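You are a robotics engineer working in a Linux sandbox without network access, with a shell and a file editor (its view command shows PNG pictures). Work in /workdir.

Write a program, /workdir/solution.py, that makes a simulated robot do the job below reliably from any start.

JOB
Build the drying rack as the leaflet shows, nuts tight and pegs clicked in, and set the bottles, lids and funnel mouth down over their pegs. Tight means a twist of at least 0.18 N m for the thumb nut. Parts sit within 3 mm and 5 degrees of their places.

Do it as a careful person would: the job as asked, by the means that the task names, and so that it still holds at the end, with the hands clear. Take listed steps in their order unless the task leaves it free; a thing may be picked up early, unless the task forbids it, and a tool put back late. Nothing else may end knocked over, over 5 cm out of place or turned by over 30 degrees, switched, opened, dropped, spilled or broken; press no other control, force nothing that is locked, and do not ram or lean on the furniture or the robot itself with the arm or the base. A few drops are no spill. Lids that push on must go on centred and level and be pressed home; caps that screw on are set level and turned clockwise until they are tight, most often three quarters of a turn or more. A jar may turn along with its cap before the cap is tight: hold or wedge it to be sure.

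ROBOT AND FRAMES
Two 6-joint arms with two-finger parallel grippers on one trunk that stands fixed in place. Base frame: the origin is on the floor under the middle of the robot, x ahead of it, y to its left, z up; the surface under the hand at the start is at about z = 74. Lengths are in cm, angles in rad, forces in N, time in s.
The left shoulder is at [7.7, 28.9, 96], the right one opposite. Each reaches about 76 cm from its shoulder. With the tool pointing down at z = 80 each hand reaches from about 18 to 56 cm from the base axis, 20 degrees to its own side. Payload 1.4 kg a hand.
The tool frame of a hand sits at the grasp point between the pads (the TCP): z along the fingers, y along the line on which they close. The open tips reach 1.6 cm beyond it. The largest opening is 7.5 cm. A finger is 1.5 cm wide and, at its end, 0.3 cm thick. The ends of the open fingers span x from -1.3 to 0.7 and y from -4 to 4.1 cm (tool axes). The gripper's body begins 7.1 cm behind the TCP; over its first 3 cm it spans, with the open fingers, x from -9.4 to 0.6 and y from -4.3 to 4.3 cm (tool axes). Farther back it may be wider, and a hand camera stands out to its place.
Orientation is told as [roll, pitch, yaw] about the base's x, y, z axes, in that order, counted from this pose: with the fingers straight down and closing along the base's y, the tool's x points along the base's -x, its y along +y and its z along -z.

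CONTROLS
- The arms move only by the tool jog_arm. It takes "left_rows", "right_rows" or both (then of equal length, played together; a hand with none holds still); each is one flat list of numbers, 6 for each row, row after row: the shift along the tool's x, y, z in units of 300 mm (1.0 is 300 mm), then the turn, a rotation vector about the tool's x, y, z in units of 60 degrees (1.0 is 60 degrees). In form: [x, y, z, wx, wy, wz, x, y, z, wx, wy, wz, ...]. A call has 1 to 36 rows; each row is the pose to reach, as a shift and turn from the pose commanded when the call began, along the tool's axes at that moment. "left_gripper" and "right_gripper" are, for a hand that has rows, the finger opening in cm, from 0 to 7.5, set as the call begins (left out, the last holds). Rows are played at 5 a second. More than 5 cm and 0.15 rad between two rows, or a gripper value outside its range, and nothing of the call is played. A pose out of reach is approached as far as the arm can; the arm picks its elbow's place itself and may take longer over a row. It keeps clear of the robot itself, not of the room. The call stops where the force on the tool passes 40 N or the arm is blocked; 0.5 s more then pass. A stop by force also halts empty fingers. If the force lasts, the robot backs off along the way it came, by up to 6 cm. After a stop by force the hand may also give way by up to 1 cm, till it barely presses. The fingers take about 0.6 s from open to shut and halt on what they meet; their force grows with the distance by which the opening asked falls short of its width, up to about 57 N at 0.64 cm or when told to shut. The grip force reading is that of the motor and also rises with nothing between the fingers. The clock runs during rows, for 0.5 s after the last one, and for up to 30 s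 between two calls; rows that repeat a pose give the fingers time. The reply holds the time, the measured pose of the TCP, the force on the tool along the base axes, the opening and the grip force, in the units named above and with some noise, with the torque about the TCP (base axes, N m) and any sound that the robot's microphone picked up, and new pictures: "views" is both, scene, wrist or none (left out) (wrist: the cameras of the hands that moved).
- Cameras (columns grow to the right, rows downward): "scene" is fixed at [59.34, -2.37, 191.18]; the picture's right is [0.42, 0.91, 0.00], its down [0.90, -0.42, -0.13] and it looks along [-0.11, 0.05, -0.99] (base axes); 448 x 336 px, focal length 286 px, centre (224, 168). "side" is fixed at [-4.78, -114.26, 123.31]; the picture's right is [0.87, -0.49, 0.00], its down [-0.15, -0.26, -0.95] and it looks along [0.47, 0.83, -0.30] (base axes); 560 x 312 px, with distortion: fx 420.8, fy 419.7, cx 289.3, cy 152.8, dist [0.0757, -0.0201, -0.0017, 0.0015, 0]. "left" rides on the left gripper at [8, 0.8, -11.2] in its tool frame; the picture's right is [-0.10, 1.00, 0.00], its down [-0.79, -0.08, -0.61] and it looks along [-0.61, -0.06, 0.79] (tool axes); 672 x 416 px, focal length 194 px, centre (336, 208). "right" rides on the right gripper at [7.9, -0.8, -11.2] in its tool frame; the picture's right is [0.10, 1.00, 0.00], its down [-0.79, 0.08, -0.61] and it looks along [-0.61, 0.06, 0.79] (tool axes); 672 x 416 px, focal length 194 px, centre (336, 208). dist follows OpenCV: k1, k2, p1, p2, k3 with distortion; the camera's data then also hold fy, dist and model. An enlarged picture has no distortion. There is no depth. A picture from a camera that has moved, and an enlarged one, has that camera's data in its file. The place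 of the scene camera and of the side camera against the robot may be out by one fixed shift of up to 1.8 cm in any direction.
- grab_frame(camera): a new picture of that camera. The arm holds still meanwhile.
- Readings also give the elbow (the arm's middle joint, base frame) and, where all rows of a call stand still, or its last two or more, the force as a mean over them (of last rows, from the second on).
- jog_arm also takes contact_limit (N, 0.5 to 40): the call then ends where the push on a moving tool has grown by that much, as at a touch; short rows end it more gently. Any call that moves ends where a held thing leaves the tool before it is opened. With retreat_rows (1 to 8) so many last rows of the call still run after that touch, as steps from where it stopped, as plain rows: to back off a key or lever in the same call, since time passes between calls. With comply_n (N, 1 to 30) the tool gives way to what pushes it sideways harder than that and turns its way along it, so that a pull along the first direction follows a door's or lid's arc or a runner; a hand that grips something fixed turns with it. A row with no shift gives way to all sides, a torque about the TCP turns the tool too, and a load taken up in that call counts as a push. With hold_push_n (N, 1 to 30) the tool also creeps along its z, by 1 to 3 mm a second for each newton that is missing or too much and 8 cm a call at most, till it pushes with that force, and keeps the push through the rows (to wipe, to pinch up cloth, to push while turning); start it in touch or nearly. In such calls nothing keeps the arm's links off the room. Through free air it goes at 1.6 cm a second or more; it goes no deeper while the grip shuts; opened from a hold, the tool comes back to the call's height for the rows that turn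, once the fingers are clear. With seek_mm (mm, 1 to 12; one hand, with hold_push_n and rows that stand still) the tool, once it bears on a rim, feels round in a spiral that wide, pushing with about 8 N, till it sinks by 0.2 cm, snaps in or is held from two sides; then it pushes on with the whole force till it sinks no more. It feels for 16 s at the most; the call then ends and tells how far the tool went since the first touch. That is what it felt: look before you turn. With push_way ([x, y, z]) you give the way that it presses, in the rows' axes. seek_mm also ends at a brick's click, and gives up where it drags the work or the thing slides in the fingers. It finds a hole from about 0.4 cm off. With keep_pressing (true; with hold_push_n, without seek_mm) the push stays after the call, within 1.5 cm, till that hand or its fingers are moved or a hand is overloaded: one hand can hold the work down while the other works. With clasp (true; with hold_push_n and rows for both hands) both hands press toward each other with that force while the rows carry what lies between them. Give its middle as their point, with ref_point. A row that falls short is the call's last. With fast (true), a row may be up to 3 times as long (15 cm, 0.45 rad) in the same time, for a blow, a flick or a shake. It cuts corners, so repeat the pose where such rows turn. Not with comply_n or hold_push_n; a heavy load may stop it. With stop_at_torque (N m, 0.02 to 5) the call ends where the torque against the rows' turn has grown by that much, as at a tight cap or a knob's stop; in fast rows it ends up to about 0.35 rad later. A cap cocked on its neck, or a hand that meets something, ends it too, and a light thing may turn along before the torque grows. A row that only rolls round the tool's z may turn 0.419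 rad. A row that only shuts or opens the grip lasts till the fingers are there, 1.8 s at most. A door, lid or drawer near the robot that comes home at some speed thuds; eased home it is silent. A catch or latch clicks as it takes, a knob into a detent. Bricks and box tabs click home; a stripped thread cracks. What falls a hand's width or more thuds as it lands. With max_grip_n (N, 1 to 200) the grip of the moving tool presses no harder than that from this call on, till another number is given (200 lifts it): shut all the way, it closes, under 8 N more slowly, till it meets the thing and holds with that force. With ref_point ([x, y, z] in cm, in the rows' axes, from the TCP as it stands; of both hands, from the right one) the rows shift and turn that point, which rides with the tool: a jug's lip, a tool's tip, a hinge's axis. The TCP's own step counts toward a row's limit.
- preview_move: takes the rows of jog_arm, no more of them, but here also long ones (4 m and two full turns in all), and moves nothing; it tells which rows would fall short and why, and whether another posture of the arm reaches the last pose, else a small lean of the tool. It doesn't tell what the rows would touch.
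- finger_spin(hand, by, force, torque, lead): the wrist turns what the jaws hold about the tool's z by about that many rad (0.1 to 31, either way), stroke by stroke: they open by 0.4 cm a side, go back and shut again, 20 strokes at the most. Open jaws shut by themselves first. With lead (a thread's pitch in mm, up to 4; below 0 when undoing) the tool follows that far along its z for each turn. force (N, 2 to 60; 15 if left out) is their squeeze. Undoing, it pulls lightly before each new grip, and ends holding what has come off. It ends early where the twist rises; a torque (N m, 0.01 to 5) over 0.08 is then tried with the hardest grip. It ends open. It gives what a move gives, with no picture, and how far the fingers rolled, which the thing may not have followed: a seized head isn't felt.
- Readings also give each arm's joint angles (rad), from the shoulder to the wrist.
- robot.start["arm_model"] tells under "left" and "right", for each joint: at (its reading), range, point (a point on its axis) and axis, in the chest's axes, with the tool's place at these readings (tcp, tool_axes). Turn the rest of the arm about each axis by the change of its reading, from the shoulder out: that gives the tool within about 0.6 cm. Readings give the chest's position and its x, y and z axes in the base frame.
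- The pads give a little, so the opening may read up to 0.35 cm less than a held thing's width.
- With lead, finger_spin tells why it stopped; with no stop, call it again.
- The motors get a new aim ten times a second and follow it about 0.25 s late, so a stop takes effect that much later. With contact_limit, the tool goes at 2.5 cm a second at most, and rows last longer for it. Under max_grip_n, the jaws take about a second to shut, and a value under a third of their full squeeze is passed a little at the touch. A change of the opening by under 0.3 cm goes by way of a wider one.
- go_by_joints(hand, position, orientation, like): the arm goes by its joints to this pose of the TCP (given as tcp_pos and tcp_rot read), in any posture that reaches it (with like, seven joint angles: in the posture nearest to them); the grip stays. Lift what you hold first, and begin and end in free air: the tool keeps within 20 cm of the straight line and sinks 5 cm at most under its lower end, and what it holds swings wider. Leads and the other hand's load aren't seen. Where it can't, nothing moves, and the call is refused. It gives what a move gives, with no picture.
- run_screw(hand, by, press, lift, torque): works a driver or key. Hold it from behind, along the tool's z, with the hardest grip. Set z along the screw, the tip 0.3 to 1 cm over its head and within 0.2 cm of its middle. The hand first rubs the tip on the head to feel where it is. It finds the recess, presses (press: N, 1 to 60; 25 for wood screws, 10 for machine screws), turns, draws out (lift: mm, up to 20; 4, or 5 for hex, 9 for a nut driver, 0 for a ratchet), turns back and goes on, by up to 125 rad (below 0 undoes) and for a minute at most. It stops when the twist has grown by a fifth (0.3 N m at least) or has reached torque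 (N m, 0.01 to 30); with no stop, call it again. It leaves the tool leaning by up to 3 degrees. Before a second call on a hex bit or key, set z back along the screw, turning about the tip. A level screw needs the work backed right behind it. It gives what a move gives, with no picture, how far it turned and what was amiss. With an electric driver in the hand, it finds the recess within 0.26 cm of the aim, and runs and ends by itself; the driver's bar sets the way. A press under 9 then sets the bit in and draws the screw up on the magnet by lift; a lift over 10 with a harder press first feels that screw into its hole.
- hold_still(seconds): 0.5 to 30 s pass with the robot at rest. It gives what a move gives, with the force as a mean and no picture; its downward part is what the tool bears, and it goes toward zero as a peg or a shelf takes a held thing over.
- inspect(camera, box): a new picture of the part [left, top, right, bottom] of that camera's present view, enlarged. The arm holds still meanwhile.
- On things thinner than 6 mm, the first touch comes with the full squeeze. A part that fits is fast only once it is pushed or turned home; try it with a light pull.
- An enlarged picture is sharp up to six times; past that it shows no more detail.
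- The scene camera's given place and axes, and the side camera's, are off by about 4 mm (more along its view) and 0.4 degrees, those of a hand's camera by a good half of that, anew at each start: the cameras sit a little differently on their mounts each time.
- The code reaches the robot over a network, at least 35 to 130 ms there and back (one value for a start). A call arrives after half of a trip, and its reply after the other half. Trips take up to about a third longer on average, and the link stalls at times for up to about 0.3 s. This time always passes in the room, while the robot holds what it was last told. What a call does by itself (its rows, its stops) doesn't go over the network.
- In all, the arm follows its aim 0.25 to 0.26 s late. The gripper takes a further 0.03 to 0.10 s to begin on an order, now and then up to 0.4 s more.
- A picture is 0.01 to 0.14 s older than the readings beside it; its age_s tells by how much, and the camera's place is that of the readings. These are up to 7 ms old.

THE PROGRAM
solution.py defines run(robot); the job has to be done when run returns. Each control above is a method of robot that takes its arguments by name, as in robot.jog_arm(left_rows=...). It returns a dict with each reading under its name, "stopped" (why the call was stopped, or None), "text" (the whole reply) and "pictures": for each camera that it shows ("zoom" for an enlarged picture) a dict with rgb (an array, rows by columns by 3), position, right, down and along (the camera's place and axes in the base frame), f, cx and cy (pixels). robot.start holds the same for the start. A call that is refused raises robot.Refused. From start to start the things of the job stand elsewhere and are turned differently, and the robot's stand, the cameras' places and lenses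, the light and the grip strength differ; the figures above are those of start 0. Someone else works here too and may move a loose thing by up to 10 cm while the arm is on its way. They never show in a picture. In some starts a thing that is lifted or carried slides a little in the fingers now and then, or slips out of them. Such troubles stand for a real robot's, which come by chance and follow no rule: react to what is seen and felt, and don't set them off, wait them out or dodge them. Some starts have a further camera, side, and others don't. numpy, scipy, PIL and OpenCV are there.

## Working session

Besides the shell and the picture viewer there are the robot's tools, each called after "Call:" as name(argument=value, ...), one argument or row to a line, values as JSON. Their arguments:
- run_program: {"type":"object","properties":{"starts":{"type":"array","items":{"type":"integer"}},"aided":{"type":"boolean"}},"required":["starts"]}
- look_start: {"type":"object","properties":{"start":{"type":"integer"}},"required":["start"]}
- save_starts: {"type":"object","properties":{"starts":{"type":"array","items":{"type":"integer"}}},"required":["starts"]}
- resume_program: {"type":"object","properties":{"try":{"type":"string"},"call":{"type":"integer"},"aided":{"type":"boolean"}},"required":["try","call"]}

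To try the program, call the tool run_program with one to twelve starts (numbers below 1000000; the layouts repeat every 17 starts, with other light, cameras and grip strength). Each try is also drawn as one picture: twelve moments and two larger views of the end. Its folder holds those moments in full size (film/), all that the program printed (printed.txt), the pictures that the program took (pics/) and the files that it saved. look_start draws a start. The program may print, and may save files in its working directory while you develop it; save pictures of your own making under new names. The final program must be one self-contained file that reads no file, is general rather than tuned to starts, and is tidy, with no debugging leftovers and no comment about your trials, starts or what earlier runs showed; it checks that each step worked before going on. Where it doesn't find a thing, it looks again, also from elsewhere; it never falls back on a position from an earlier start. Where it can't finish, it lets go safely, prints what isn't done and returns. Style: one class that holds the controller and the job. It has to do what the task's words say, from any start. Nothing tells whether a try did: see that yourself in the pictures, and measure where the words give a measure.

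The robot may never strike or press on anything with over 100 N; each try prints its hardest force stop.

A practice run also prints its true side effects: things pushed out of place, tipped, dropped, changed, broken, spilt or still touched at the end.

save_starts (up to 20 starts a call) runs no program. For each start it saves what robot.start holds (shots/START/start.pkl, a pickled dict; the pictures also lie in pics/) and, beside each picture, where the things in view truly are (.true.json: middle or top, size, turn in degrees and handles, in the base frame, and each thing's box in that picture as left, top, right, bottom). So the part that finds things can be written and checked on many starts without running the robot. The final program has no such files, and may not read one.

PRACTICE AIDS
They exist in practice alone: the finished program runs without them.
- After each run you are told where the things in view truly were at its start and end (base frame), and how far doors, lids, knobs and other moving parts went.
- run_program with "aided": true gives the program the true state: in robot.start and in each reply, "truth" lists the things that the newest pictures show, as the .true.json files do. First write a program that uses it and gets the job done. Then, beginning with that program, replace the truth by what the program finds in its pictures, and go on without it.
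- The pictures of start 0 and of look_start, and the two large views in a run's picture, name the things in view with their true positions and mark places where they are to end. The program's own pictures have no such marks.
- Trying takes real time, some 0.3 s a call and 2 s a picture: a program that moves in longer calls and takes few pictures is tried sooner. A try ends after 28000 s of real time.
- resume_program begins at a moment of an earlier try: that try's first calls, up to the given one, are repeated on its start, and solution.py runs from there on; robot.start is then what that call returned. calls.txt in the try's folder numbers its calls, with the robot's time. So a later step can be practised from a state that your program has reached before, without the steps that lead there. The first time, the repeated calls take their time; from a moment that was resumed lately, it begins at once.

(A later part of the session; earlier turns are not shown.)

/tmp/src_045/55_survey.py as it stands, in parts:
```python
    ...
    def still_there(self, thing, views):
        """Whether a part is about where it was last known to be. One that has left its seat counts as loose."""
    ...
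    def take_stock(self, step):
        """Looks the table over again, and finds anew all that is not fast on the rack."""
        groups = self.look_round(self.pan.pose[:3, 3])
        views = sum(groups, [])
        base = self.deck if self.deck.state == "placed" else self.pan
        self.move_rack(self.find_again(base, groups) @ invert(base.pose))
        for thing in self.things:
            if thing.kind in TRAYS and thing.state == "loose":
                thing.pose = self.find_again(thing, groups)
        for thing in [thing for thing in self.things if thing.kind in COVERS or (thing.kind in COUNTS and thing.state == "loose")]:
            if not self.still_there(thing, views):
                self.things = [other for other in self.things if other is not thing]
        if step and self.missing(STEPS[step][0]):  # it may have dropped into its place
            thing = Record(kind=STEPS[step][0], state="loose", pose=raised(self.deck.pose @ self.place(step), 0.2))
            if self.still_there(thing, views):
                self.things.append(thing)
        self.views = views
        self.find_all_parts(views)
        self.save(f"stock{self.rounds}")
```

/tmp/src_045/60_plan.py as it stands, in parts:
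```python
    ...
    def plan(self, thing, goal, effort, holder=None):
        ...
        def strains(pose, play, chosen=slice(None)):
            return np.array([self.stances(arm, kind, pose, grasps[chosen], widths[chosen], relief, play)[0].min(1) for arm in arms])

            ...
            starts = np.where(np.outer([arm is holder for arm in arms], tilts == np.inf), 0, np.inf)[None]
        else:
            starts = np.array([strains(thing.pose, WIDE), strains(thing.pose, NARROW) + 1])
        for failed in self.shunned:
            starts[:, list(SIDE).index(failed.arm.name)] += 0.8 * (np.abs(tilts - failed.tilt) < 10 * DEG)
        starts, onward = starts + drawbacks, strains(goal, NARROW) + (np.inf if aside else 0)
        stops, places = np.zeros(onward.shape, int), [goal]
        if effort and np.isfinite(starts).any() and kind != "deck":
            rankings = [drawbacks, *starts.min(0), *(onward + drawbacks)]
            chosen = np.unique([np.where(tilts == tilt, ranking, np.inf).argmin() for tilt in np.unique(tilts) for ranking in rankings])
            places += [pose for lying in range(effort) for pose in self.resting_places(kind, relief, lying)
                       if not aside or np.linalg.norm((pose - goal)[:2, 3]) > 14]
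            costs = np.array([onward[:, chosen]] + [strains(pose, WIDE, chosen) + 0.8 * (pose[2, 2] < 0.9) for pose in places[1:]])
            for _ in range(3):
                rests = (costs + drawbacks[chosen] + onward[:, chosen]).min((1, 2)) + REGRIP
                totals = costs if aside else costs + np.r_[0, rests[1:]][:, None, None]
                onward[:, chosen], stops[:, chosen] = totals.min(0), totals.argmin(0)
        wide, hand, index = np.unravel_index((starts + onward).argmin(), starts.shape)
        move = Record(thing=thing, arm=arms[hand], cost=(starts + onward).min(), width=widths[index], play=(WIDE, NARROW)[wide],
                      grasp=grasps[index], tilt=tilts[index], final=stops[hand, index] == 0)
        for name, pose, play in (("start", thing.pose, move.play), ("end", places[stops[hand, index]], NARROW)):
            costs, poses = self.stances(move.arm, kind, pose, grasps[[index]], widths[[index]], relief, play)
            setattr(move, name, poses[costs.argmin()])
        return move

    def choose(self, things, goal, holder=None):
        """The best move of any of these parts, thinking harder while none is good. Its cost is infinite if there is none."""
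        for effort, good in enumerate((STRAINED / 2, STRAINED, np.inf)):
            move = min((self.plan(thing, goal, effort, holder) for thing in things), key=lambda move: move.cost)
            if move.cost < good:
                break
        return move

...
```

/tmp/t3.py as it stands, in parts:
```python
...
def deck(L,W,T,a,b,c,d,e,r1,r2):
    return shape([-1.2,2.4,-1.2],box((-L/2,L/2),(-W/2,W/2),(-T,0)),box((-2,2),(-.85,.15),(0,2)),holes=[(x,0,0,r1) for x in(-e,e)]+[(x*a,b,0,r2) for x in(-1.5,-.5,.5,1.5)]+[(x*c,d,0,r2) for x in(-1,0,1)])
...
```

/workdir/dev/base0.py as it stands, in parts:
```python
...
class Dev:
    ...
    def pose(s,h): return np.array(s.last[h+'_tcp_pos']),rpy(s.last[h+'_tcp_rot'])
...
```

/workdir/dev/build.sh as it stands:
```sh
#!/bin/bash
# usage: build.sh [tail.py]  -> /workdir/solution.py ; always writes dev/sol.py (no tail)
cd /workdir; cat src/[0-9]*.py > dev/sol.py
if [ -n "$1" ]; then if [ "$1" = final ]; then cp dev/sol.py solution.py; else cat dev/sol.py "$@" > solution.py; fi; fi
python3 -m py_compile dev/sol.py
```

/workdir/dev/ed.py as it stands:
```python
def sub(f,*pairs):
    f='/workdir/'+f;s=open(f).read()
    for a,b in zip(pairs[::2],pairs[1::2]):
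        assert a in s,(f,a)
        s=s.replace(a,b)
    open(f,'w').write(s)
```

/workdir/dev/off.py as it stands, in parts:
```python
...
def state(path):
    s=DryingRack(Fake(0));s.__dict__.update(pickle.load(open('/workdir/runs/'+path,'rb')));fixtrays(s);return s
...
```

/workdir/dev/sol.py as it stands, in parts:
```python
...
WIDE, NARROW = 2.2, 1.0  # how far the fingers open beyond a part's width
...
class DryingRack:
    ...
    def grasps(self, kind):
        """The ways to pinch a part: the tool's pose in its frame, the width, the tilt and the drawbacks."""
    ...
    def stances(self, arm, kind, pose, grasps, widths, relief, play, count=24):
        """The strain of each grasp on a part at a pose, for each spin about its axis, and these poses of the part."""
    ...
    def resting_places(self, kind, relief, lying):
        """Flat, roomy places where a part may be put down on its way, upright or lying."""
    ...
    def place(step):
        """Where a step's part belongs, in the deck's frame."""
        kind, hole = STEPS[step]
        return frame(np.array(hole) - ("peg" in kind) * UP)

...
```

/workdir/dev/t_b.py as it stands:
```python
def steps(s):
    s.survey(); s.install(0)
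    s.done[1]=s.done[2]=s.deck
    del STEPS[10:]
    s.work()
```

```bash
cd /workdir; grep -n "def lying_poses" -A10 src/*.py | cut -d: -f2- | cut -c1-170; cat > dev/x22.py <<'E'
from off import *
import sys
s=state(sys.argv[1]);kind=sys.argv[2];step=int(sys.argv[3])
s.grasp_sets={};s.shunned=[]
goal=s.deck.pose@s.place(step);print(goal[:3,3])
t=[t for t in s.things if t.kind==kind and t.state=='loose'][0]
relief=s.relief(t,t.pose,goal);G,W,T,D=s.grasps(kind)
def by(pose,play):
    o=[]
    for a in s.arms.values():
        c=s.stances(a,kind,pose,G,W,relief,play)[0].min(1)+D
        o+=[a.name[0]+' '+' '.join(f'{np.degrees(x):.0f}:{c[T==x].min():.1f}' for x in np.unique(T) if np.isfinite(c[T==x].min()))]
    return ' | '.join(o)
print('goal',by(goal,NARROW));print('start',by(t.pose,NARROW))
for p in s.resting_places(kind,relief,0)[:int(sys.argv[4])]: print('up',p[:3,3],by(p,WIDE))
L=s.resting_places(kind,relief,1)
print(np.array([p[:3,3] for p in L[::8]]).round().tolist())
for p in L[:int(sys.argv[5])]: print('ly',p[:3,3],p[:3,2],by(p,WIDE))
E
dev/py x22.py 045_start44/state_5.pkl "long peg" 6 4 16 | cut -c1-230
```

```text
137:def lying_poses(kind, place, floor, count):
src/17_shapes.py-138-    """A part lying on a floor with its middle over a place, pointing this many ways, toward the robot first."""
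src/17_shapes.py-139-    form, lean, poses = SHAPES[kind], LEANS.get(kind, 0.0), []

src/17_shapes.py-141-        pose = along([0, 0, 0], turn(yaw * UP) @ [np.cos(lean), 0, -np.sin(lean)])
3, 3] = np.r_[place - pose[:2, 2] * form.length / 2, floor - carry(pose, form.corners)[:, 2].min()]
src/17_shapes.py-143-        poses.append(pose)
src/17_shapes.py-144-    return poses
[55.38 -3.   75.62]
goal l -60:4.3 -53:2.1 -45:1.8 30:1.9 38:0.5 45:0.5 49:0.5 52:0.5 55:0.5 60:0.5 75:1.5 | r -60:4.0 -53:1.9 -45:1.5 -38:1.4 -30:1.4 -22:1.4 -15:2.4 22:0.9 30:0.4 38:0.5 45:0.5 49:0.5 52:0.5 55:0.5 60:0.5 75:1.5
start l  | r 120:1.0 135:1.5 150:4.0
up [31.5   6.25 74.  ] l -53:3.6 -45:1.0 -38:0.7 -30:0.6 -22:0.5 -15:0.4 -7:0.4 0:0.4 7:0.4 15:0.4 22:0.4 30:0.4 38:0.5 45:0.5 49:0.5 52:0.5 55:0.5 60:0.6 75:5.1 | r -60:1.5 -53:1.4 -45:1.0 -38:0.8 -30:0.7 -22:0.7 -15:0.6 -7:0.5 0
up [36.25  1.75 74.  ] l -60:2.0 -53:1.2 -45:1.0 -38:0.8 -30:0.8 -22:0.6 -15:0.6 -7:0.5 0:0.4 7:0.4 15:0.4 22:0.4 30:0.4 38:0.5 45:0.5 49:0.5 52:0.5 55:0.5 60:0.6 75:4.8 | r -60:5.4 -53:1.3 -45:0.9 -38:0.8 -30:0.7 -22:0.7 -15:0.6 
up [35.75 29.25 74.6 ] l -60:1.3 -53:1.0 -45:0.8 -38:0.7 -30:0.5 -22:0.5 -15:0.4 -7:0.4 0:0.4 7:0.4 15:0.4 22:0.4 30:0.4 38:0.5 45:0.5 49:0.7 52:0.7 55:0.9 60:0.9 75:3.7 | r 45:1.0 49:0.5 52:0.5 55:0.5 60:0.5 75:3.0
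up [64.   29.25 74.6 ] l -60:5.0 -53:2.4 -45:2.0 -38:1.7 -30:1.9 30:0.4 38:0.5 45:0.5 49:0.5 52:0.5 55:0.5 60:0.6 75:4.6 | r 
[[35.0, 6.0, 75.0], [63.0, 31.0, 76.0], [41.0, 32.0, 76.0], [52.0, 34.0, 76.0], [44.0, 42.0, 76.0], [58.0, 43.0, 76.0], [40.0, -4.0, 75.0], [35.0, 22.0, 75.0], [69.0, -9.0, 75.0], [69.0, 6.0, 75.0]]
ly [34.85  6.25 75.16] [-0.99  0.   -0.11] l -120:2.2 -105:1.5 -90:1.5 -75:1.8 -60:2.6 | r -120:4.8 -105:1.6 -90:1.5 -75:1.8 75:2.5 90:2.7 105:7.9
ly [33.87  8.62 75.16] [-0.7  -0.7  -0.11] l -120:1.9 -105:1.7 -90:1.7 -75:2.1 -60:2.4 -53:2.7 -45:3.3 60:2.1 75:1.7 90:1.5 105:1.8 120:2.2 135:3.1 150:8.4 | r -105:1.9 -90:1.4 -75:1.6 -60:1.8 -53:2.0 -45:1.9
ly [31.5   9.6  75.16] [-0.   -0.99 -0.11] l -120:4.8 60:4.5 75:1.5 90:1.3 105:1.5 120:1.8 135:2.2 150:2.2 | r -105:1.6 -90:1.4 -75:1.7 -60:1.9 -53:2.7
ly [29.13  8.62 75.16] [ 0.7  -0.7  -0.11] l 75:2.0 90:1.2 105:1.5 120:1.6 135:2.4 150:3.3 | r -120:4.3 -105:1.7 -90:1.6 -75:2.0 -60:2.3 -53:2.5 -45:3.2 60:2.2 75:1.8 90:1.6 105:1.9 120:2.7 135:5.4
ly [28.15  6.25 75.16] [ 0.99 -0.   -0.11] l 75:1.6 90:1.3 105:1.5 120:2.8 135:4.7 150:6.2 | r -120:5.4 -105:2.6 -90:6.7 75:2.4 90:1.3 105:1.6 120:3.2 135:5.8
ly [29.13  3.88 75.16] [ 0.7   0.7  -0.11] l -120:1.9 -105:1.7 -90:1.7 -75:2.1 -60:2.4 -53:3.0 -45:4.5 75:1.7 90:1.5 105:1.8 120:2.1 135:3.0 150:5.5 | r 90:1.4 105:1.5 120:1.7 135:2.4 150:3.3
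ly [31.5   2.9  75.16] [ 0.    0.99 -0.11] l -120:2.1 -105:1.5 -90:1.5 -75:1.8 -60:2.0 -53:2.7 -45:2.8 | r 75:5.6 90:1.2 105:1.5 120:1.7 135:2.0 150:6.1
ly [33.87  3.88 75.16] [-0.7   0.7  -0.11] l -120:4.5 -105:1.5 -90:1.4 -75:1.6 -60:1.8 -53:1.9 -45:1.9 | r -120:2.1 -105:1.8 -90:1.8 -75:2.3 -60:3.2 60:2.1 75:1.6 90:1.4 105:1.7 120:2.0 135:2.5 150:5.2
ly [62.85 31.25 75.76] [-0.99  0.   -0.11] l -75:1.7 -60:1.8 -53:1.9 -45:1.9 | r 
ly [61.87 33.62 75.76] [-0.7  -0.7  -0.11] l -75:1.8 -60:1.9 -53:2.9 | r 
ly [59.5  34.6  75.76] [-0.   -0.99 -0.11] l -120:5.7 -105:4.7 -90:4.9 -75:5.8 75:6.7 90:4.6 105:4.8 120:5.6 | r 
ly [57.13 33.62 75.76] [ 0.7  -0.7  -0.11] l 105:4.5 120:1.8 135:2.1 150:2.1 | r 
ly [56.15 31.25 75.76] [ 0.99 -0.   -0.11] l 120:1.6 135:1.9 150:1.8 | r 
ly [57.13 28.88 75.76] [ 0.7   0.7  -0.11] l 105:4.5 120:1.8 135:2.1 | r 
ly [59.5  27.9  75.76] [ 0.    0.99 -0.11] l -105:4.7 -90:4.9 -75:5.8 75:5.4 90:4.6 105:4.8 120:7.5 | r 
ly [61.87 28.88 75.76] [-0.7   0.7  -0.11] l -75:1.8 -60:1.9 -53:2.2 -45:2.2 | r 
```

```bash
cd /workdir; cat > /tmp/e2.py <<'E'
import sys;sys.path.insert(0,'dev')
from ed import sub
sub('src/60_plan.py','''            rankings = [drawbacks, *starts.min(0), *(onward + drawbacks)]
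            chosen = np.unique([np.where(tilts == tilt, ranking, np.inf).argmin() for tilt in np.unique(tilts) for ranking in rankings])
            places += [pose for lying in range(effort) for pose in self.resting_places(kind, relief, lying)
                       if not aside or np.linalg.norm((pose - goal)[:2, 3]) > 14]
''','''            rankings = [drawbacks, *starts.min(0), *(onward + drawbacks)]
            for lying in range(effort):
                poses = self.resting_places(kind, relief, lying)
                places += [pose for pose in poses if not aside or np.linalg.norm((pose - goal)[:2, 3]) > 14]
                if lying and poses:  # only shallow grasps suit a part that lies on the table
                    suited = np.min([strains(pose, WIDE) for pose in poses[:8]], (0, 1))
                    rankings += [ranking + suited for ranking in rankings]
            chosen = np.unique([np.where(tilts == tilt, ranking, np.inf).argmin() for tilt in np.unique(tilts) for ranking in rankings])
''')
E
python3 /tmp/e2.py; dev/build.sh; cat > dev/x23.py <<'E'
from off import *
import sys
s=state(sys.argv[1]);kind=sys.argv[2];step=int(sys.argv[3])
s.grasp_sets={};s.shunned=[]
goal=s.deck.pose@s.place(step)
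for t in [t for t in s.things if t.kind==kind and t.state=='loose']:
    print(t.pose[:3,3],t.pose[:3,2])
    for i in range(4):
        t0=time.time();m=s.choose([t],goal)
        print('  ',m.arm.name,round(m.cost,1),round(np.degrees(m.tilt)),m.width,m.final,m.end[:3,3],m.end[:3,2],round(time.time()-t0),'s')
        if m.final or m.cost==np.inf: break
        t.pose=m.end
E
dev/py x23.py 045_start44/state_5.pkl "long peg" 6; dev/py x23.py 045_start35/state_5.pkl "long peg" 6;  ls runs/045_start39/state_st*; dev/py x23.py 045_start39/state_stock4.pkl "short peg" 8
```

```text
[ 58.93 -26.39  76.16] [ 0.99 -0.02 -0.13]
   right 7.4 120 1.9 False [39.12 -5.87 75.16] [-0.7   0.7  -0.11] 6 s
   right 2.1 60 0.86 True [55.38 -3.   75.62] [ 0.01 -0.    1.  ] 1 s
[ 47.67 -47.39  75.39] [-0.02 -0.99 -0.16]
   right 6.4 90 0.86 False [ 30.75 -17.1   75.16] [ 0.    0.99 -0.11] 15 s
   right 1.8 60 0.86 True [ 50.82 -12.71  75.69] [-0.  0.  1.] 1 s
runs/045_start39/state_stock2.pkl
runs/045_start39/state_stock3.pkl
runs/045_start39/state_stock4.pkl
runs/045_start39/state_stock5.pkl
runs/045_start39/state_stock6.pkl
runs/045_start39/state_stock7.pkl
runs/045_start39/state_stock8.pkl
runs/045_start39/state_stock9.pkl
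[33.1   2.27 79.23] [ 0.08  0.1  -0.99]
   left inf -22 0.84 True [33.31  2.61 75.93] [-0.  0.  1.] 6 s
[33.38  2.57 76.31] [-0.1  -0.11  0.99]
   left inf -22 0.84 True [33.31  2.61 75.93] [-0.  0.  1.] 6 s
```

```bash
cd /workdir; cat src/50_find.py; grep 'STEP\|MISHAP' runs/045_start39/out.txt | tail -18 | cut -c1-80 | tr '\n' ';'
```

```text
    # ------------------------------------------------------------------ finding the loose parts

    def overview(self, views, height):
        """The mean over pictures, on the grid at a height, of the colours' logarithms and of pale fine detail."""
        logs, detail, count = np.zeros(GRID.shape[:2] + (3,), np.float32), 0.0, 0.0
        for view in views:
            colours, shown = self.top_view(view, height)
            flat = cv2.log(colours + 12)
            red, green, blue = cv2.split(flat)
            pale = (np.maximum(np.abs(red - green), np.abs(blue - green)) < 0.25) & (green > 4.1)
            corners = np.sqrt(np.maximum(cv2.cornerMinEigenVal(green, 7, 3), 0))
            detail = detail + shown * corners / (corners + 0.03) * cv2.blur(pale.astype(np.float32), (5, 5))
            logs, count = logs + flat * shown[..., None], count + shown
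        logs = (logs + 0.01 * np.median(logs[count > 0] / count[count > 0, None], axis=0)) / (count[..., None] + 0.01)
        return logs.astype(np.float32), detail / (count + 0.4), count

    def seeds(self, kind, overview):
        """The places that look most like a part of this kind, best first."""
        logs, detail, count = overview
        form = SHAPES[kind]
        if form.tint.any():
            tint = logs @ form.tint.astype(np.float32)
            reach = int(max(form.radius, form.length / 2) / CELL + 5)
            around = cv2.morphologyEx(cv2.blur(tint, (3, 3)), cv2.MORPH_OPEN, np.ones((2 * reach + 1,) * 2, np.uint8))
            evidence = cv2.GaussianBlur(tint - around, (0, 0), 0.6 * max(form.radius, form.length / 3) / CELL) * (count > 0)
        else:
            evidence = cv2.GaussianBlur(detail, (0, 0), 2.0)
        return [GRID[row, column] for row, column in peaks(evidence, 5, 60, 0.25)]

    def taken(self, point, margin):
        """Whether a point lies in a known thing, or this near to one."""
        return self.clearance(point[None], self.obstacles())[0] < margin

    @staticmethod
    def attitudes(kind, place, floors, usual):
        """The usual or the other ways in which a part may rest with its bulge over a place, with their doubts."""
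        form, steady = SHAPES[kind], spread(0.7, 0.012, 0.15, 1e-3)
        lying = [(pose @ frame((form.length / 2 - BULGES[kind]) * UP), spread(0.6, 0.06, 0.3, 0.15))
                 for pose in lying_poses(kind, place, np.mean(floors), 12)]
        upright = [(level(*place, floor), steady) for floor in floors]
        upturned = [(along(np.r_[place, floor + form.length], -UP), steady) for floor in floors if kind in ("nut", "lid", "bottle")]
        if kind == "bottle":
            return lying[:1] if usual else upright + upturned + lying[1:]
        return upright if usual else lying + upturned

    def best_views(self, views, point, count, thing=None):
        """The pictures that show a point sharpest, one from each camera pose."""
        chosen, points = {}, point + 1.2 * circle(6) + 1.2 * UP
        for view in sorted(views, key=lambda view: np.linalg.norm(view.eye[:3, 3] - point) / view.focal):
            place = view.eye[:3, 3].round().tobytes()
            if place not in chosen and len(chosen) < count and self.covered(view, points, thing).mean() < 0.4:
                chosen[place] = view
        return list(chosen.values())

    def try_part(self, thing, guesses, views):
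        """The best fit of a part from several guesses with their doubts."""
        if len(guesses) > 2:
            first = [self.locate(thing, pose, doubt, views[:3], 2, 0.07) for pose, doubt in guesses]
            guesses = [(first[index].pose, guesses[index][1]) for index in np.argsort([-self.merit(fit) for fit in first])[:3]]
        return max((self.locate(thing, pose, doubt, views, 4, 0.07) for pose, doubt in guesses), key=self.merit)

    @staticmethod
    def merit(fit):
        return fit.score * fit.points / (fit.points + 25)

    @staticmethod
    def flipped(kind, pose):
        """A part end for end in the same place."""
        return pose @ frame(SHAPES[kind].length * UP, turn([np.pi, 0, 0]))

    def polish(self, thing, fit, floors, views):
        """Tries whether a part fits better a little aside, or end for end."""
        if fit.pose[2, 2] > 0.7:
            doubt = spread(0.25, 0.012, 0.12, 1e-3)
            poses = [level(*(fit.pose[:2, 3] + offset[:2]), floor) for floor in floors for offset in 0.6 * circle(5)]
        else:
            doubt = spread(0.25, 0.04)
            poses = [pose @ frame(shift * UP) for pose in (fit.pose, self.flipped(thing.kind, fit.pose)) for shift in (-0.8, 0, 0.8)]
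        return max([fit] + [self.locate(thing, pose, doubt, views, 3, 0.07) for pose in poses], key=self.merit)

    def candidate(self, kind, place, floors, usual, views):
        """The part of a kind that best fits the pictures near a place, with its merit."""
        thing = Record(kind=kind, pose=None, state="loose")
        shown = self.best_views(views, np.r_[place, floors[-1] + 1], 5)
        fit = self.try_part(thing, self.attitudes(kind, place, floors, usual), shown)
        if self.merit(fit) > 0.4 * SURE[kind]:
            fit = self.polish(thing, fit, floors, shown)
        thing.pose, thing.merit = fit.pose, self.merit(fit) - 0.04 * (not usual) - 0.04 * (fit.pose[2, 2] < -0.7)
        if kind == "long peg" and abs(fit.pose[2, 2]) < 0.5:  # a bare edge fits a lying peg too, but equally well further along
            slid = [self.locate(thing, fit.pose @ frame(shift * UP), spread(0.1, 0.02), shown, 2, 0.07) for shift in (-3, 3)]
            thing.merit -= max(0.0, 1.3 * max(map(self.merit, slid)) - 0.5 * thing.merit)
        self.log(kind, usual, place, fit.pose[:3, 3], fit.pose[:3, 2], len(shown), fit.points, round(self.merit(fit), 2), round(thing.merit, 2))
        return thing

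    def distrust(self, thing):
        """What speaks against a part being at a place: a closer look that did not find it there."""
        return 0.15 * sum(kind == thing.kind and np.linalg.norm(point - thing.pose[:3, 3]) < 2 for kind, point in self.empty_places)

    def missing(self, kind):
        return COUNTS[kind] - sum(thing.kind == kind for thing in self.things)

    def find_parts(self, kind, views, overviews):
        """Adds the parts of a kind that are not yet known to the known things."""
        tops, doubtful = self.relief()[0], []
        for overview, usual in itertools.product(overviews, (True, False)):
            for place in self.seeds(kind, overview)[:30 if usual else 16]:
                top = float(tops[tuple(((place - GRID[0, 0]) / CELL).round().astype(int))])
                floors = (TABLE, TABLE + 0.6) if overview is overviews[0] else (top,)
                if self.missing(kind) and (top > TABLE + 1.5) == (len(floors) == 1) and top < TABLE + 3.2 \
                        and not self.taken(np.r_[place, floors[0] + 1.3], 0.2):
                    thing = self.candidate(kind, place, floors, usual, views)
                    if not self.taken(carry(thing.pose, BULGES[kind] * UP), 0.0):
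                        (self.things if usual and thing.merit - self.distrust(thing) > SURE[kind] else doubtful).append(thing)
        for thing in sorted(doubtful, key=lambda thing: self.distrust(thing) - thing.merit):
            if self.missing(kind) and thing.merit > 0.6 * SURE[kind] and not self.taken(carry(thing.pose, BULGES[kind] * UP), 0.0):
                self.things.append(thing)

    def find_all_parts(self, views):
        enlarged = [view for view in views if view.focal > 1.5 * self.lenses[view.arm.name if view.arm else "scene"].focal]
        overviews = [self.overview(enlarged, TABLE + height) for height in (1.3, 3.6)]
        for kind in COUNTS:
            self.find_parts(kind, views, overviews)

    def obstacles(self, *left_out):
        return [(piece, thing.pose) for thing in self.things if all(thing is not other for other in left_out)
                for piece in SHAPES[thing.kind].pieces]

    @staticmethod
    def clearance(points, obstacles, far=3.0):
        """About how far each point keeps from the obstacles, up to far."""
        flat = points.reshape(-1, 3)
        least, low, high = np.full(len(flat), far), flat.min(0), flat.max(0)
        for piece, pose in obstacles:
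            middle, reach = pose[:3, :3] @ piece.middle + pose[:3, 3], piece.radius + far
            if (middle > low - reach).all() and (middle < high + reach).all():
                near = np.flatnonzero(((flat - middle) ** 2).sum(1) < reach ** 2)
                local = (flat[near] - pose[:3, 3]) @ pose[:3, :3]
                least[near] = np.minimum(least[near], (local @ piece.planes[:, :3].T + piece.planes[:, 3]).max(1))
        return least.reshape(points.shape[:-1])

[1135s #635] STEP 6 long peg;[1186s #665] STEP 7 short peg;[1234s #689] STEP 8 short peg;[1264s #712] MISHAP the hand is kept off the short peg;[1337s #782] STEP 8 short peg;[1406s #810] MISHAP the peg did not click;[1477s #880] STEP 8 short peg;[1477s #880] MISHAP no short peg is within reach;[1552s #947] STEP 8 short peg;[1552s #947] MISHAP no short peg is within reach;[1632s #1014] STEP 8 short peg;[1632s #1014] MISHAP no short peg is within reach;[1713s #1081] STEP 8 short peg;[1713s #1081] MISHAP no short peg is within reach;[1785s #1148] STEP 8 short peg;[1785s #1148] MISHAP no short peg is within reach;[1861s #1215] STEP 8 short peg;[1861s #1215] MISHAP no short peg is within reach;
```

```bash
cd /workdir; cat > /tmp/e3.py <<'E'
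import sys;sys.path.insert(0,'dev')
from ed import sub
sub('src/55_survey.py','''            if self.still_there(thing, views):
                self.things.append(thing)
''','''            known = [other.pose for other in self.things if other.kind == thing.kind]
            if all(np.linalg.norm((pose - thing.pose)[:2, 3]) > 2 for pose in known) and self.still_there(thing, views):
                self.things.append(thing)
''')
E
python3 /tmp/e3.py; dev/build.sh dev/dbg.py dev/t_b.py
```

```text
(no output)
```

Call:
run_program(
  starts=[35,39,40,41,42,44,54,55],
)

```text
start 35: the program ran to its end; ended at 622 s after 406 calls; force stops 0; side effects: none; picture: runs/046_start35/film.png
truly, at the start (base frame, cm): drip pan middle [48.6, -3.0, 76.0], turned -90.0 degrees; peg deck middle [46.4, 23.6, 76.2], turned 0.0 degrees; wide-mouth bottle middle [35.3, -28.1, 76.7], turned 90.0 degrees; deep lid middle [26.0, 40.3, 75.3], turned 65.0 degrees; wide-mouth bottle middle [35.3, -35.7, 76.7], turned 90.0 degrees; deep lid middle [52.8, 47.3, 75.3], turned 161.0 degrees; wide-mouth bottle middle [35.3, -43.3, 76.7], turned 90.0 degrees; deep lid middle [33.3, 46.3, 75.3], turned -154.0 degrees; small funnel middle [60.2, 46.5, 77.3], turned 169.0 degrees; thumb nut middle [27.6, -39.8, 75.0], turned -176.0 degrees; thumb nut middle [73.8, -45.6, 74.8], turned 146.0 degrees; long peg middle [59.5, -53.0, 77.4], turned -17.0 degrees; long peg middle [48.1, -50.3, 74.9], turned -10.0 degrees; long peg middle [64.8, -34.3, 77.4], turned -117.0 degrees; long peg middle [52.8, -52.8, 77.4], turned 126.0 degrees; short peg middle [71.8, -37.8, 75.6], turned 32.0 degrees
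truly, at the end (base frame, cm): drip pan middle [48.5, -3.1, 76.0], turned -90.0 degrees; peg deck middle [48.6, -3.1, 77.2], turned -90.0 degrees; wide-mouth bottle middle [35.3, -28.1, 76.7], turned 90.0 degrees; deep lid middle [26.0, 40.3, 75.3], turned 65.0 degrees; wide-mouth bottle middle [35.3, -35.7, 76.7], turned 90.0 degrees; deep lid middle [52.8, 47.3, 75.3], turned 161.0 degrees; wide-mouth bottle middle [35.3, -43.3, 76.7], turned 90.0 degrees; deep lid middle [33.3, 46.3, 75.3], turned -154.0 degrees; small funnel middle [60.2, 46.5, 77.3], turned 169.0 degrees; thumb nut middle [27.6, -39.8, 75.0], turned -176.0 degrees; thumb nut middle [73.8, -45.6, 74.8], turned 146.0 degrees; long peg middle [51.7, -6.2, 79.1], turned 33.0 degrees; long peg middle [51.7, -12.4, 79.1], turned 137.0 degrees; long peg middle [51.7, 6.2, 79.1], turned -73.0 degrees; long peg middle [51.7, 0.0, 79.1], turned -175.0 degrees; short peg middle [44.8, -10.1, 77.4], turned 66.0 degrees

start 39: the program ran to its end; ended at 565 s after 367 calls; force stops 0; side effects: none; picture: runs/046_start39/film.png
truly, at the start (base frame, cm): drip pan middle [38.6, 2.0, 76.0], turned -90.0 degrees; peg deck middle [36.1, 30.2, 76.2], turned 0.0 degrees; wide-mouth bottle middle [25.3, -23.1, 76.7], turned 90.0 degrees; deep lid middle [20.9, 43.0, 75.9], turned 48.0 degrees; wide-mouth bottle middle [25.3, -30.7, 76.7], turned 90.0 degrees; deep lid middle [57.3, 28.6, 75.3], turned 11.0 degrees; wide-mouth bottle middle [25.3, -38.3, 76.7], turned 90.0 degrees; deep lid middle [40.0, 41.1, 75.9], turned -54.0 degrees; small funnel middle [52.8, 51.5, 77.3], turned -166.0 degrees; thumb nut middle [34.2, -47.1, 74.8], turned -4.0 degrees; thumb nut middle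 [51.7, -21.4, 75.4], turned -140.0 degrees; long peg middle [41.7, -48.2, 77.4], turned 9.0 degrees; long peg middle [46.5, -33.4, 78.0], turned -41.0 degrees; long peg middle [19.7, -47.5, 77.4], turned -19.0 degrees; long peg middle [48.6, -26.0, 78.0], turned 133.0 degrees; short peg middle [33.2, -36.7, 76.2], turned 76.0 degrees
truly, at the end (base frame, cm): drip pan middle [38.6, 2.0, 76.0], turned -90.0 degrees; peg deck middle [38.6, 1.9, 77.2], turned -90.0 degrees; wide-mouth bottle middle [25.3, -23.1, 76.7], turned 90.0 degrees; deep lid middle [20.9, 43.0, 75.9], turned 48.0 degrees; wide-mouth bottle middle [25.3, -30.7, 76.7], turned 90.0 degrees; deep lid middle [57.3, 28.6, 75.3], turned 11.0 degrees; wide-mouth bottle middle [25.3, -38.3, 76.7], turned 90.0 degrees; deep lid middle [40.0, 41.1, 75.9], turned -54.0 degrees; small funnel middle [52.8, 51.5, 77.3], turned -166.0 degrees; thumb nut middle [34.2, -47.1, 74.8], turned -4.0 degrees; thumb nut middle [51.7, -21.4, 75.4], turned -140.0 degrees; long peg middle [41.7, -1.2, 79.1], turned 76.0 degrees; long peg middle [41.7, 5.0, 79.1], turned 10.0 degrees; long peg middle [41.6, -7.5, 79.2], turned 105.0 degrees; long peg middle [41.7, 11.2, 79.1], turned 178.0 degrees; short peg middle [34.8, 1.8, 77.4], turned 139.0 degrees

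start 40: the program ran to its end; ended at 600 s after 393 calls; force stops 0; side effects: none; picture: runs/046_start40/film.png
truly, at the start (base frame, cm): drip pan middle [53.6, 7.0, 76.0], turned -90.0 degrees; peg deck middle [51.1, 35.2, 76.2], turned 0.0 degrees; wide-mouth bottle middle [40.3, -18.1, 76.7], turned 90.0 degrees; deep lid middle [30.5, 42.4, 75.3], turned -171.0 degrees; wide-mouth bottle middle [40.3, -25.7, 76.7], turned 90.0 degrees; deep lid middle [50.3, 48.0, 75.9], turned 124.0 degrees; wide-mouth bottle middle [40.3, -33.3, 76.7], turned 90.0 degrees; deep lid middle [40.0, 16.6, 75.3], turned -110.0 degrees; small funnel middle [75.5, 36.3, 77.3], turned -9.0 degrees; thumb nut middle [69.5, -20.1, 75.0], turned -156.0 degrees; thumb nut middle [74.2, -36.9, 74.8], turned -92.0 degrees; long peg middle [37.3, 3.2, 77.4], turned -12.0 degrees; long peg middle [49.1, -40.8, 77.4], turned -72.0 degrees; long peg middle [62.7, -34.8, 78.0], turned 121.0 degrees; long peg middle [32.5, -36.4, 77.4], turned 83.0 degrees; short peg middle [35.2, 22.1, 75.6], turned 42.0 degrees
truly, at the end (base frame, cm): drip pan middle [53.6, 7.0, 76.0], turned -90.0 degrees; peg deck middle [53.5, 6.9, 77.2], turned -90.0 degrees; wide-mouth bottle middle [40.3, -18.1, 76.7], turned 90.0 degrees; deep lid middle [30.5, 42.4, 75.3], turned -171.0 degrees; wide-mouth bottle middle [40.3, -25.7, 76.7], turned 90.0 degrees; deep lid middle [50.3, 48.0, 75.9], turned 124.0 degrees; wide-mouth bottle middle [40.3, -33.3, 76.7], turned 90.0 degrees; deep lid middle [40.0, 16.6, 75.3], turned -110.0 degrees; small funnel middle [75.5, 36.3, 77.3], turned -9.0 degrees; thumb nut middle [69.5, -20.1, 75.0], turned -156.0 degrees; thumb nut middle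 [74.2, -36.9, 74.8], turned -92.0 degrees; long peg middle [56.6, 16.2, 79.2], turned 16.0 degrees; long peg middle [56.6, 3.8, 79.1], turned -38.0 degrees; long peg middle [56.6, 10.0, 79.1], turned 165.0 degrees; long peg middle [56.7, -2.4, 79.2], turned 156.0 degrees; short peg middle [49.7, 13.9, 77.3], turned 46.0 degrees

start 41: the program ran to its end; ended at 1210 s after 841 calls; force stops 0; side effects: dr short1 on the floor; picture: runs/046_start41/film.png
truly, at the start (base frame, cm): drip pan middle [43.6, 2.0, 76.0], turned -90.0 degrees; peg deck middle [38.4, 29.0, 76.2], turned 0.0 degrees; wide-mouth bottle middle [30.3, -23.1, 76.7], turned 90.0 degrees; deep lid middle [48.6, 40.0, 75.9], turned -97.0 degrees; wide-mouth bottle middle [30.3, -30.7, 76.7], turned 90.0 degrees; deep lid middle [32.9, 50.5, 75.3], turned -177.0 degrees; wide-mouth bottle middle [30.3, -38.3, 76.7], turned 90.0 degrees; deep lid middle [36.1, 44.2, 75.9], turned -179.0 degrees; small funnel middle [42.2, 52.3, 77.3], turned 98.0 degrees; thumb nut middle [52.2, -31.3, 75.4], turned 92.0 degrees; thumb nut middle [36.3, -47.9, 74.8], turned -149.0 degrees; long peg middle [37.7, -25.9, 78.0], turned 22.0 degrees; long peg middle [28.2, -48.4, 77.4], turned 13.0 degrees; long peg middle [45.3, -47.0, 77.4], turned 127.0 degrees; long peg middle [43.3, -41.5, 78.0], turned 38.0 degrees; short peg middle [59.5, -42.3, 75.6], turned -124.0 degrees
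truly, at the end (base frame, cm): drip pan middle [43.1, 1.2, 76.0], turned -89.0 degrees; peg deck middle [37.7, -3.4, 78.3], turned -87.0 degrees; wide-mouth bottle middle [30.3, -23.1, 76.7], turned 89.0 degrees; deep lid middle [48.6, 40.0, 75.9], turned -97.0 degrees; wide-mouth bottle middle [30.3, -30.7, 76.7], turned 90.0 degrees; deep lid middle [32.9, 50.5, 75.3], turned -177.0 degrees; wide-mouth bottle middle [30.3, -38.3, 76.7], turned 90.0 degrees; deep lid middle [36.1, 44.2, 75.9], turned -179.0 degrees; small funnel middle [42.2, 52.3, 77.3], turned 98.0 degrees; thumb nut middle [52.2, -31.3, 75.4], turned 92.0 degrees; thumb nut middle [36.3, -47.9, 74.8], turned -149.0 degrees; long peg middle [40.4, -6.3, 81.0], turned 53.0 degrees; long peg middle [40.7, -12.6, 81.1], turned 84.0 degrees; long peg middle [39.8, 6.0, 80.9], turned -163.0 degrees; long peg middle [40.1, -0.1, 80.9], turned 99.0 degrees; short peg middle [33.7, 3.4, 77.4], turned -65.0 degrees
Stopped: the deck was not found. Not done: short peg

start 42: the program ran to its end; ended at 665 s after 405 calls; force stops 0; side effects: none; picture: runs/046_start42/film.png
truly, at the start (base frame, cm): drip pan middle [53.6, 2.0, 76.0], turned -90.0 degrees; peg deck middle [51.1, 30.2, 76.2], turned 0.0 degrees; wide-mouth bottle middle [40.3, -23.1, 76.7], turned 90.0 degrees; deep lid middle [32.3, 18.4, 75.3], turned 129.0 degrees; wide-mouth bottle middle [40.3, -30.7, 76.7], turned 90.0 degrees; deep lid middle [30.9, 34.2, 75.3], turned 110.0 degrees; wide-mouth bottle middle [40.3, -38.3, 76.7], turned 90.0 degrees; deep lid middle [45.3, 53.2, 75.3], turned -26.0 degrees; small funnel middle [62.1, 42.0, 77.9], turned -90.0 degrees; thumb nut middle [56.6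, -46.9, 74.8], turned -60.0 degrees; thumb nut middle [67.3, -11.8, 74.8], turned -14.0 degrees; long peg middle [35.2, -6.3, 77.4], turned 82.0 degrees; long peg middle [67.5, -35.8, 78.0], turned -153.0 degrees; long peg middle [31.3, -27.5, 77.4], turned 82.0 degrees; long peg middle [40.2, -44.7, 77.4], turned -90.0 degrees; short peg middle [29.5, -31.6, 74.9], turned -88.0 degrees
truly, at the end (base frame, cm): drip pan middle [53.5, 1.9, 76.0], turned -90.0 degrees; peg deck middle [53.6, 1.8, 77.2], turned -90.0 degrees; wide-mouth bottle middle [40.3, -23.1, 76.7], turned 90.0 degrees; deep lid middle [32.3, 18.4, 75.3], turned 129.0 degrees; wide-mouth bottle middle [41.3, -30.6, 76.7], turned 89.0 degrees; deep lid middle [30.9, 34.2, 75.3], turned 110.0 degrees; wide-mouth bottle middle [40.3, -38.3, 76.7], turned 90.0 degrees; deep lid middle [45.3, 53.2, 75.3], turned -26.0 degrees; small funnel middle [62.1, 42.0, 77.9], turned -90.0 degrees; thumb nut middle [56.6, -46.9, 74.8], turned -60.0 degrees; thumb nut middle [67.3, -11.8, 74.8], turned -14.0 degrees; long peg middle [56.7, 11.1, 79.1], turned 124.0 degrees; long peg middle [56.7, -1.3, 79.1], turned -117.0 degrees; long peg middle [56.7, -7.5, 79.1], turned 69.0 degrees; long peg middle [56.8, 5.0, 79.2], turned -36.0 degrees; short peg middle [49.7, -5.1, 77.4], turned 46.0 degrees

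start 44: the program ran to its end; ended at 1280 s after 813 calls; force stops 0; side effects: none; picture: runs/046_start44/film.png
truly, at the start (base frame, cm): drip pan middle [53.6, 7.0, 76.0], turned -90.0 degrees; peg deck middle [50.3, 34.3, 76.2], turned 0.0 degrees; wide-mouth bottle middle [40.3, -18.1, 76.7], turned 90.0 degrees; deep lid middle [63.0, 48.0, 75.9], turned -141.0 degrees; wide-mouth bottle middle [40.3, -25.7, 76.7], turned 90.0 degrees; deep lid middle [34.8, 16.3, 75.3], turned 155.0 degrees; wide-mouth bottle middle [40.3, -33.3, 76.7], turned 90.0 degrees; deep lid middle [74.4, 30.0, 75.3], turned 119.0 degrees; small funnel middle [44.3, 55.3, 77.3], turned -136.0 degrees; thumb nut middle [66.6, -22.0, 75.4], turned -90.0 degrees; thumb nut middle [34.3, -42.7, 74.8], turned -104.0 degrees; long peg middle [62.7, -26.0, 75.4], turned 81.0 degrees; long peg middle [38.4, 3.9, 77.4], turned -149.0 degrees; long peg middle [30.3, -33.5, 77.4], turned 123.0 degrees; long peg middle [70.3, -16.4, 77.4], turned -178.0 degrees; short peg middle [60.2, -41.3, 75.6], turned 57.0 degrees
truly, at the end (base frame, cm): drip pan middle [53.6, 7.0, 76.0], turned -90.0 degrees; peg deck middle [53.7, 7.0, 77.2], turned -90.0 degrees; wide-mouth bottle middle [40.3, -18.1, 76.7], turned 90.0 degrees; deep lid middle [63.0, 48.0, 75.9], turned -141.0 degrees; wide-mouth bottle middle [40.3, -25.7, 76.7], turned 90.0 degrees; deep lid middle [34.8, 16.3, 75.3], turned 155.0 degrees; wide-mouth bottle middle [40.3, -33.3, 76.7], turned 90.0 degrees; deep lid middle [74.4, 30.0, 75.3], turned 119.0 degrees; small funnel middle [44.3, 55.3, 77.3], turned -136.0 degrees; thumb nut middle [66.6, -22.0, 75.4], turned -90.0 degrees; thumb nut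 middle [34.3, -42.7, 74.8], turned -104.0 degrees; long peg middle [56.8, 3.9, 79.1], turned 168.0 degrees; long peg middle [56.8, 16.3, 79.1], turned -124.0 degrees; long peg middle [56.8, 10.1, 79.1], turned 170.0 degrees; long peg middle [58.1, 8.9, 77.5], turned -40.0 degrees; short peg middle [60.2, -41.3, 75.6], turned 57.0 degrees
Stopped: no long peg is within reach. Not done: long peg, short peg, short peg, short peg

start 54: the program ran to its end; ended at 650 s after 403 calls; force stops 0; side effects: none; picture: runs/046_start54/film.png
truly, at the start (base frame, cm): drip pan middle [53.6, 12.0, 76.0], turned -90.0 degrees; peg deck middle [51.1, 40.2, 76.2], turned 0.0 degrees; wide-mouth bottle middle [38.9, -11.7, 76.7], turned 90.0 degrees; deep lid middle [44.4, 51.1, 75.9], turned 93.0 degrees; wide-mouth bottle middle [38.9, -19.3, 76.7], turned 90.0 degrees; deep lid middle [63.7, 61.3, 75.3], turned 82.0 degrees; wide-mouth bottle middle [38.9, -26.9, 76.7], turned 90.0 degrees; deep lid middle [31.0, 36.6, 75.3], turned -42.0 degrees; small funnel middle [65.0, 51.6, 77.9], turned -84.0 degrees; thumb nut middle [60.0, -18.6, 75.4], turned 95.0 degrees; thumb nut middle [69.5, -21.1, 74.8], turned 138.0 degrees; long peg middle [33.7, 5.1, 77.4], turned 41.0 degrees; long peg middle [56.4, -35.2, 77.4], turned -80.0 degrees; long peg middle [68.2, -2.4, 77.4], turned 91.0 degrees; long peg middle [39.7, -1.4, 77.4], turned 177.0 degrees; short peg middle [38.0, 3.7, 75.6], turned -7.0 degrees
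truly, at the end (base frame, cm): drip pan middle [53.6, 12.0, 76.0], turned -90.0 degrees; peg deck middle [53.7, 12.1, 77.2], turned -90.0 degrees; wide-mouth bottle middle [38.9, -11.7, 76.7], turned 90.0 degrees; deep lid middle [44.4, 51.1, 75.9], turned 93.0 degrees; wide-mouth bottle middle [38.9, -19.3, 76.7], turned 90.0 degrees; deep lid middle [63.7, 61.3, 75.3], turned 82.0 degrees; wide-mouth bottle middle [38.9, -26.9, 76.7], turned 90.0 degrees; deep lid middle [31.0, 36.6, 75.3], turned -42.0 degrees; small funnel middle [65.0, 51.6, 77.9], turned -84.0 degrees; thumb nut middle [60.0, -18.6, 75.4], turned 95.0 degrees; thumb nut middle [69.5, -21.1, 74.8], turned 138.0 degrees; long peg middle [56.8, 15.2, 79.1], turned 61.0 degrees; long peg middle [56.8, 9.0, 79.1], turned -35.0 degrees; long peg middle [56.8, 2.8, 79.2], turned 104.0 degrees; long peg middle [56.7, 21.4, 79.2], turned -152.0 degrees; short peg middle [49.9, 19.1, 77.4], turned 18.0 degrees

start 55: the program ran to its end; ended at 643 s after 417 calls; force stops 0; side effects: none; picture: runs/046_start55/film.png
truly, at the start (base frame, cm): drip pan middle [38.6, -3.0, 76.0], turned -90.0 degrees; peg deck middle [35.7, 24.9, 76.2], turned 0.0 degrees; wide-mouth bottle middle [25.3, -28.1, 76.7], turned 90.0 degrees; deep lid middle [34.3, 47.6, 75.3], turned 104.0 degrees; wide-mouth bottle middle [25.3, -35.7, 76.7], turned 90.0 degrees; deep lid middle [26.1, 46.9, 75.3], turned -113.0 degrees; wide-mouth bottle middle [25.3, -43.3, 76.7], turned 90.0 degrees; deep lid middle [44.8, 47.4, 75.3], turned 45.0 degrees; small funnel middle [23.2, 36.9, 77.9], turned 151.0 degrees; thumb nut middle [27.3, -19.7, 74.8], turned 1.0 degrees; thumb nut middle [54.6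, -46.3, 75.0], turned 88.0 degrees; long peg middle [48.0, -32.6, 78.0], turned 106.0 degrees; long peg middle [52.1, -9.3, 77.4], turned 109.0 degrees; long peg middle [18.5, -19.0, 77.4], turned 137.0 degrees; long peg middle [48.8, -26.0, 75.4], turned -84.0 degrees; short peg middle [28.1, -1.2, 75.6], turned 103.0 degrees
truly, at the end (base frame, cm): drip pan middle [38.6, -3.0, 76.0], turned -90.0 degrees; peg deck middle [38.5, -3.1, 77.2], turned -90.0 degrees; wide-mouth bottle middle [25.3, -28.1, 76.7], turned 90.0 degrees; deep lid middle [34.3, 47.6, 75.3], turned 104.0 degrees; wide-mouth bottle middle [25.3, -35.7, 76.7], turned 90.0 degrees; deep lid middle [26.1, 46.9, 75.3], turned -113.0 degrees; wide-mouth bottle middle [25.3, -43.3, 76.7], turned 90.0 degrees; deep lid middle [44.8, 47.4, 75.3], turned 45.0 degrees; small funnel middle [23.2, 36.9, 77.9], turned 151.0 degrees; thumb nut middle [27.3, -19.7, 74.8], turned 1.0 degrees; thumb nut middle [54.6, -46.3, 75.0], turned 88.0 degrees; long peg middle [41.6, 6.2, 79.1], turned 155.0 degrees; long peg middle [41.5, 0.0, 79.2], turned 125.0 degrees; long peg middle [41.6, -6.2, 79.2], turned 83.0 degrees; long peg middle [41.5, -12.5, 79.2], turned 139.0 degrees; short peg middle [34.6, -3.1, 77.4], turned 94.0 degrees
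```

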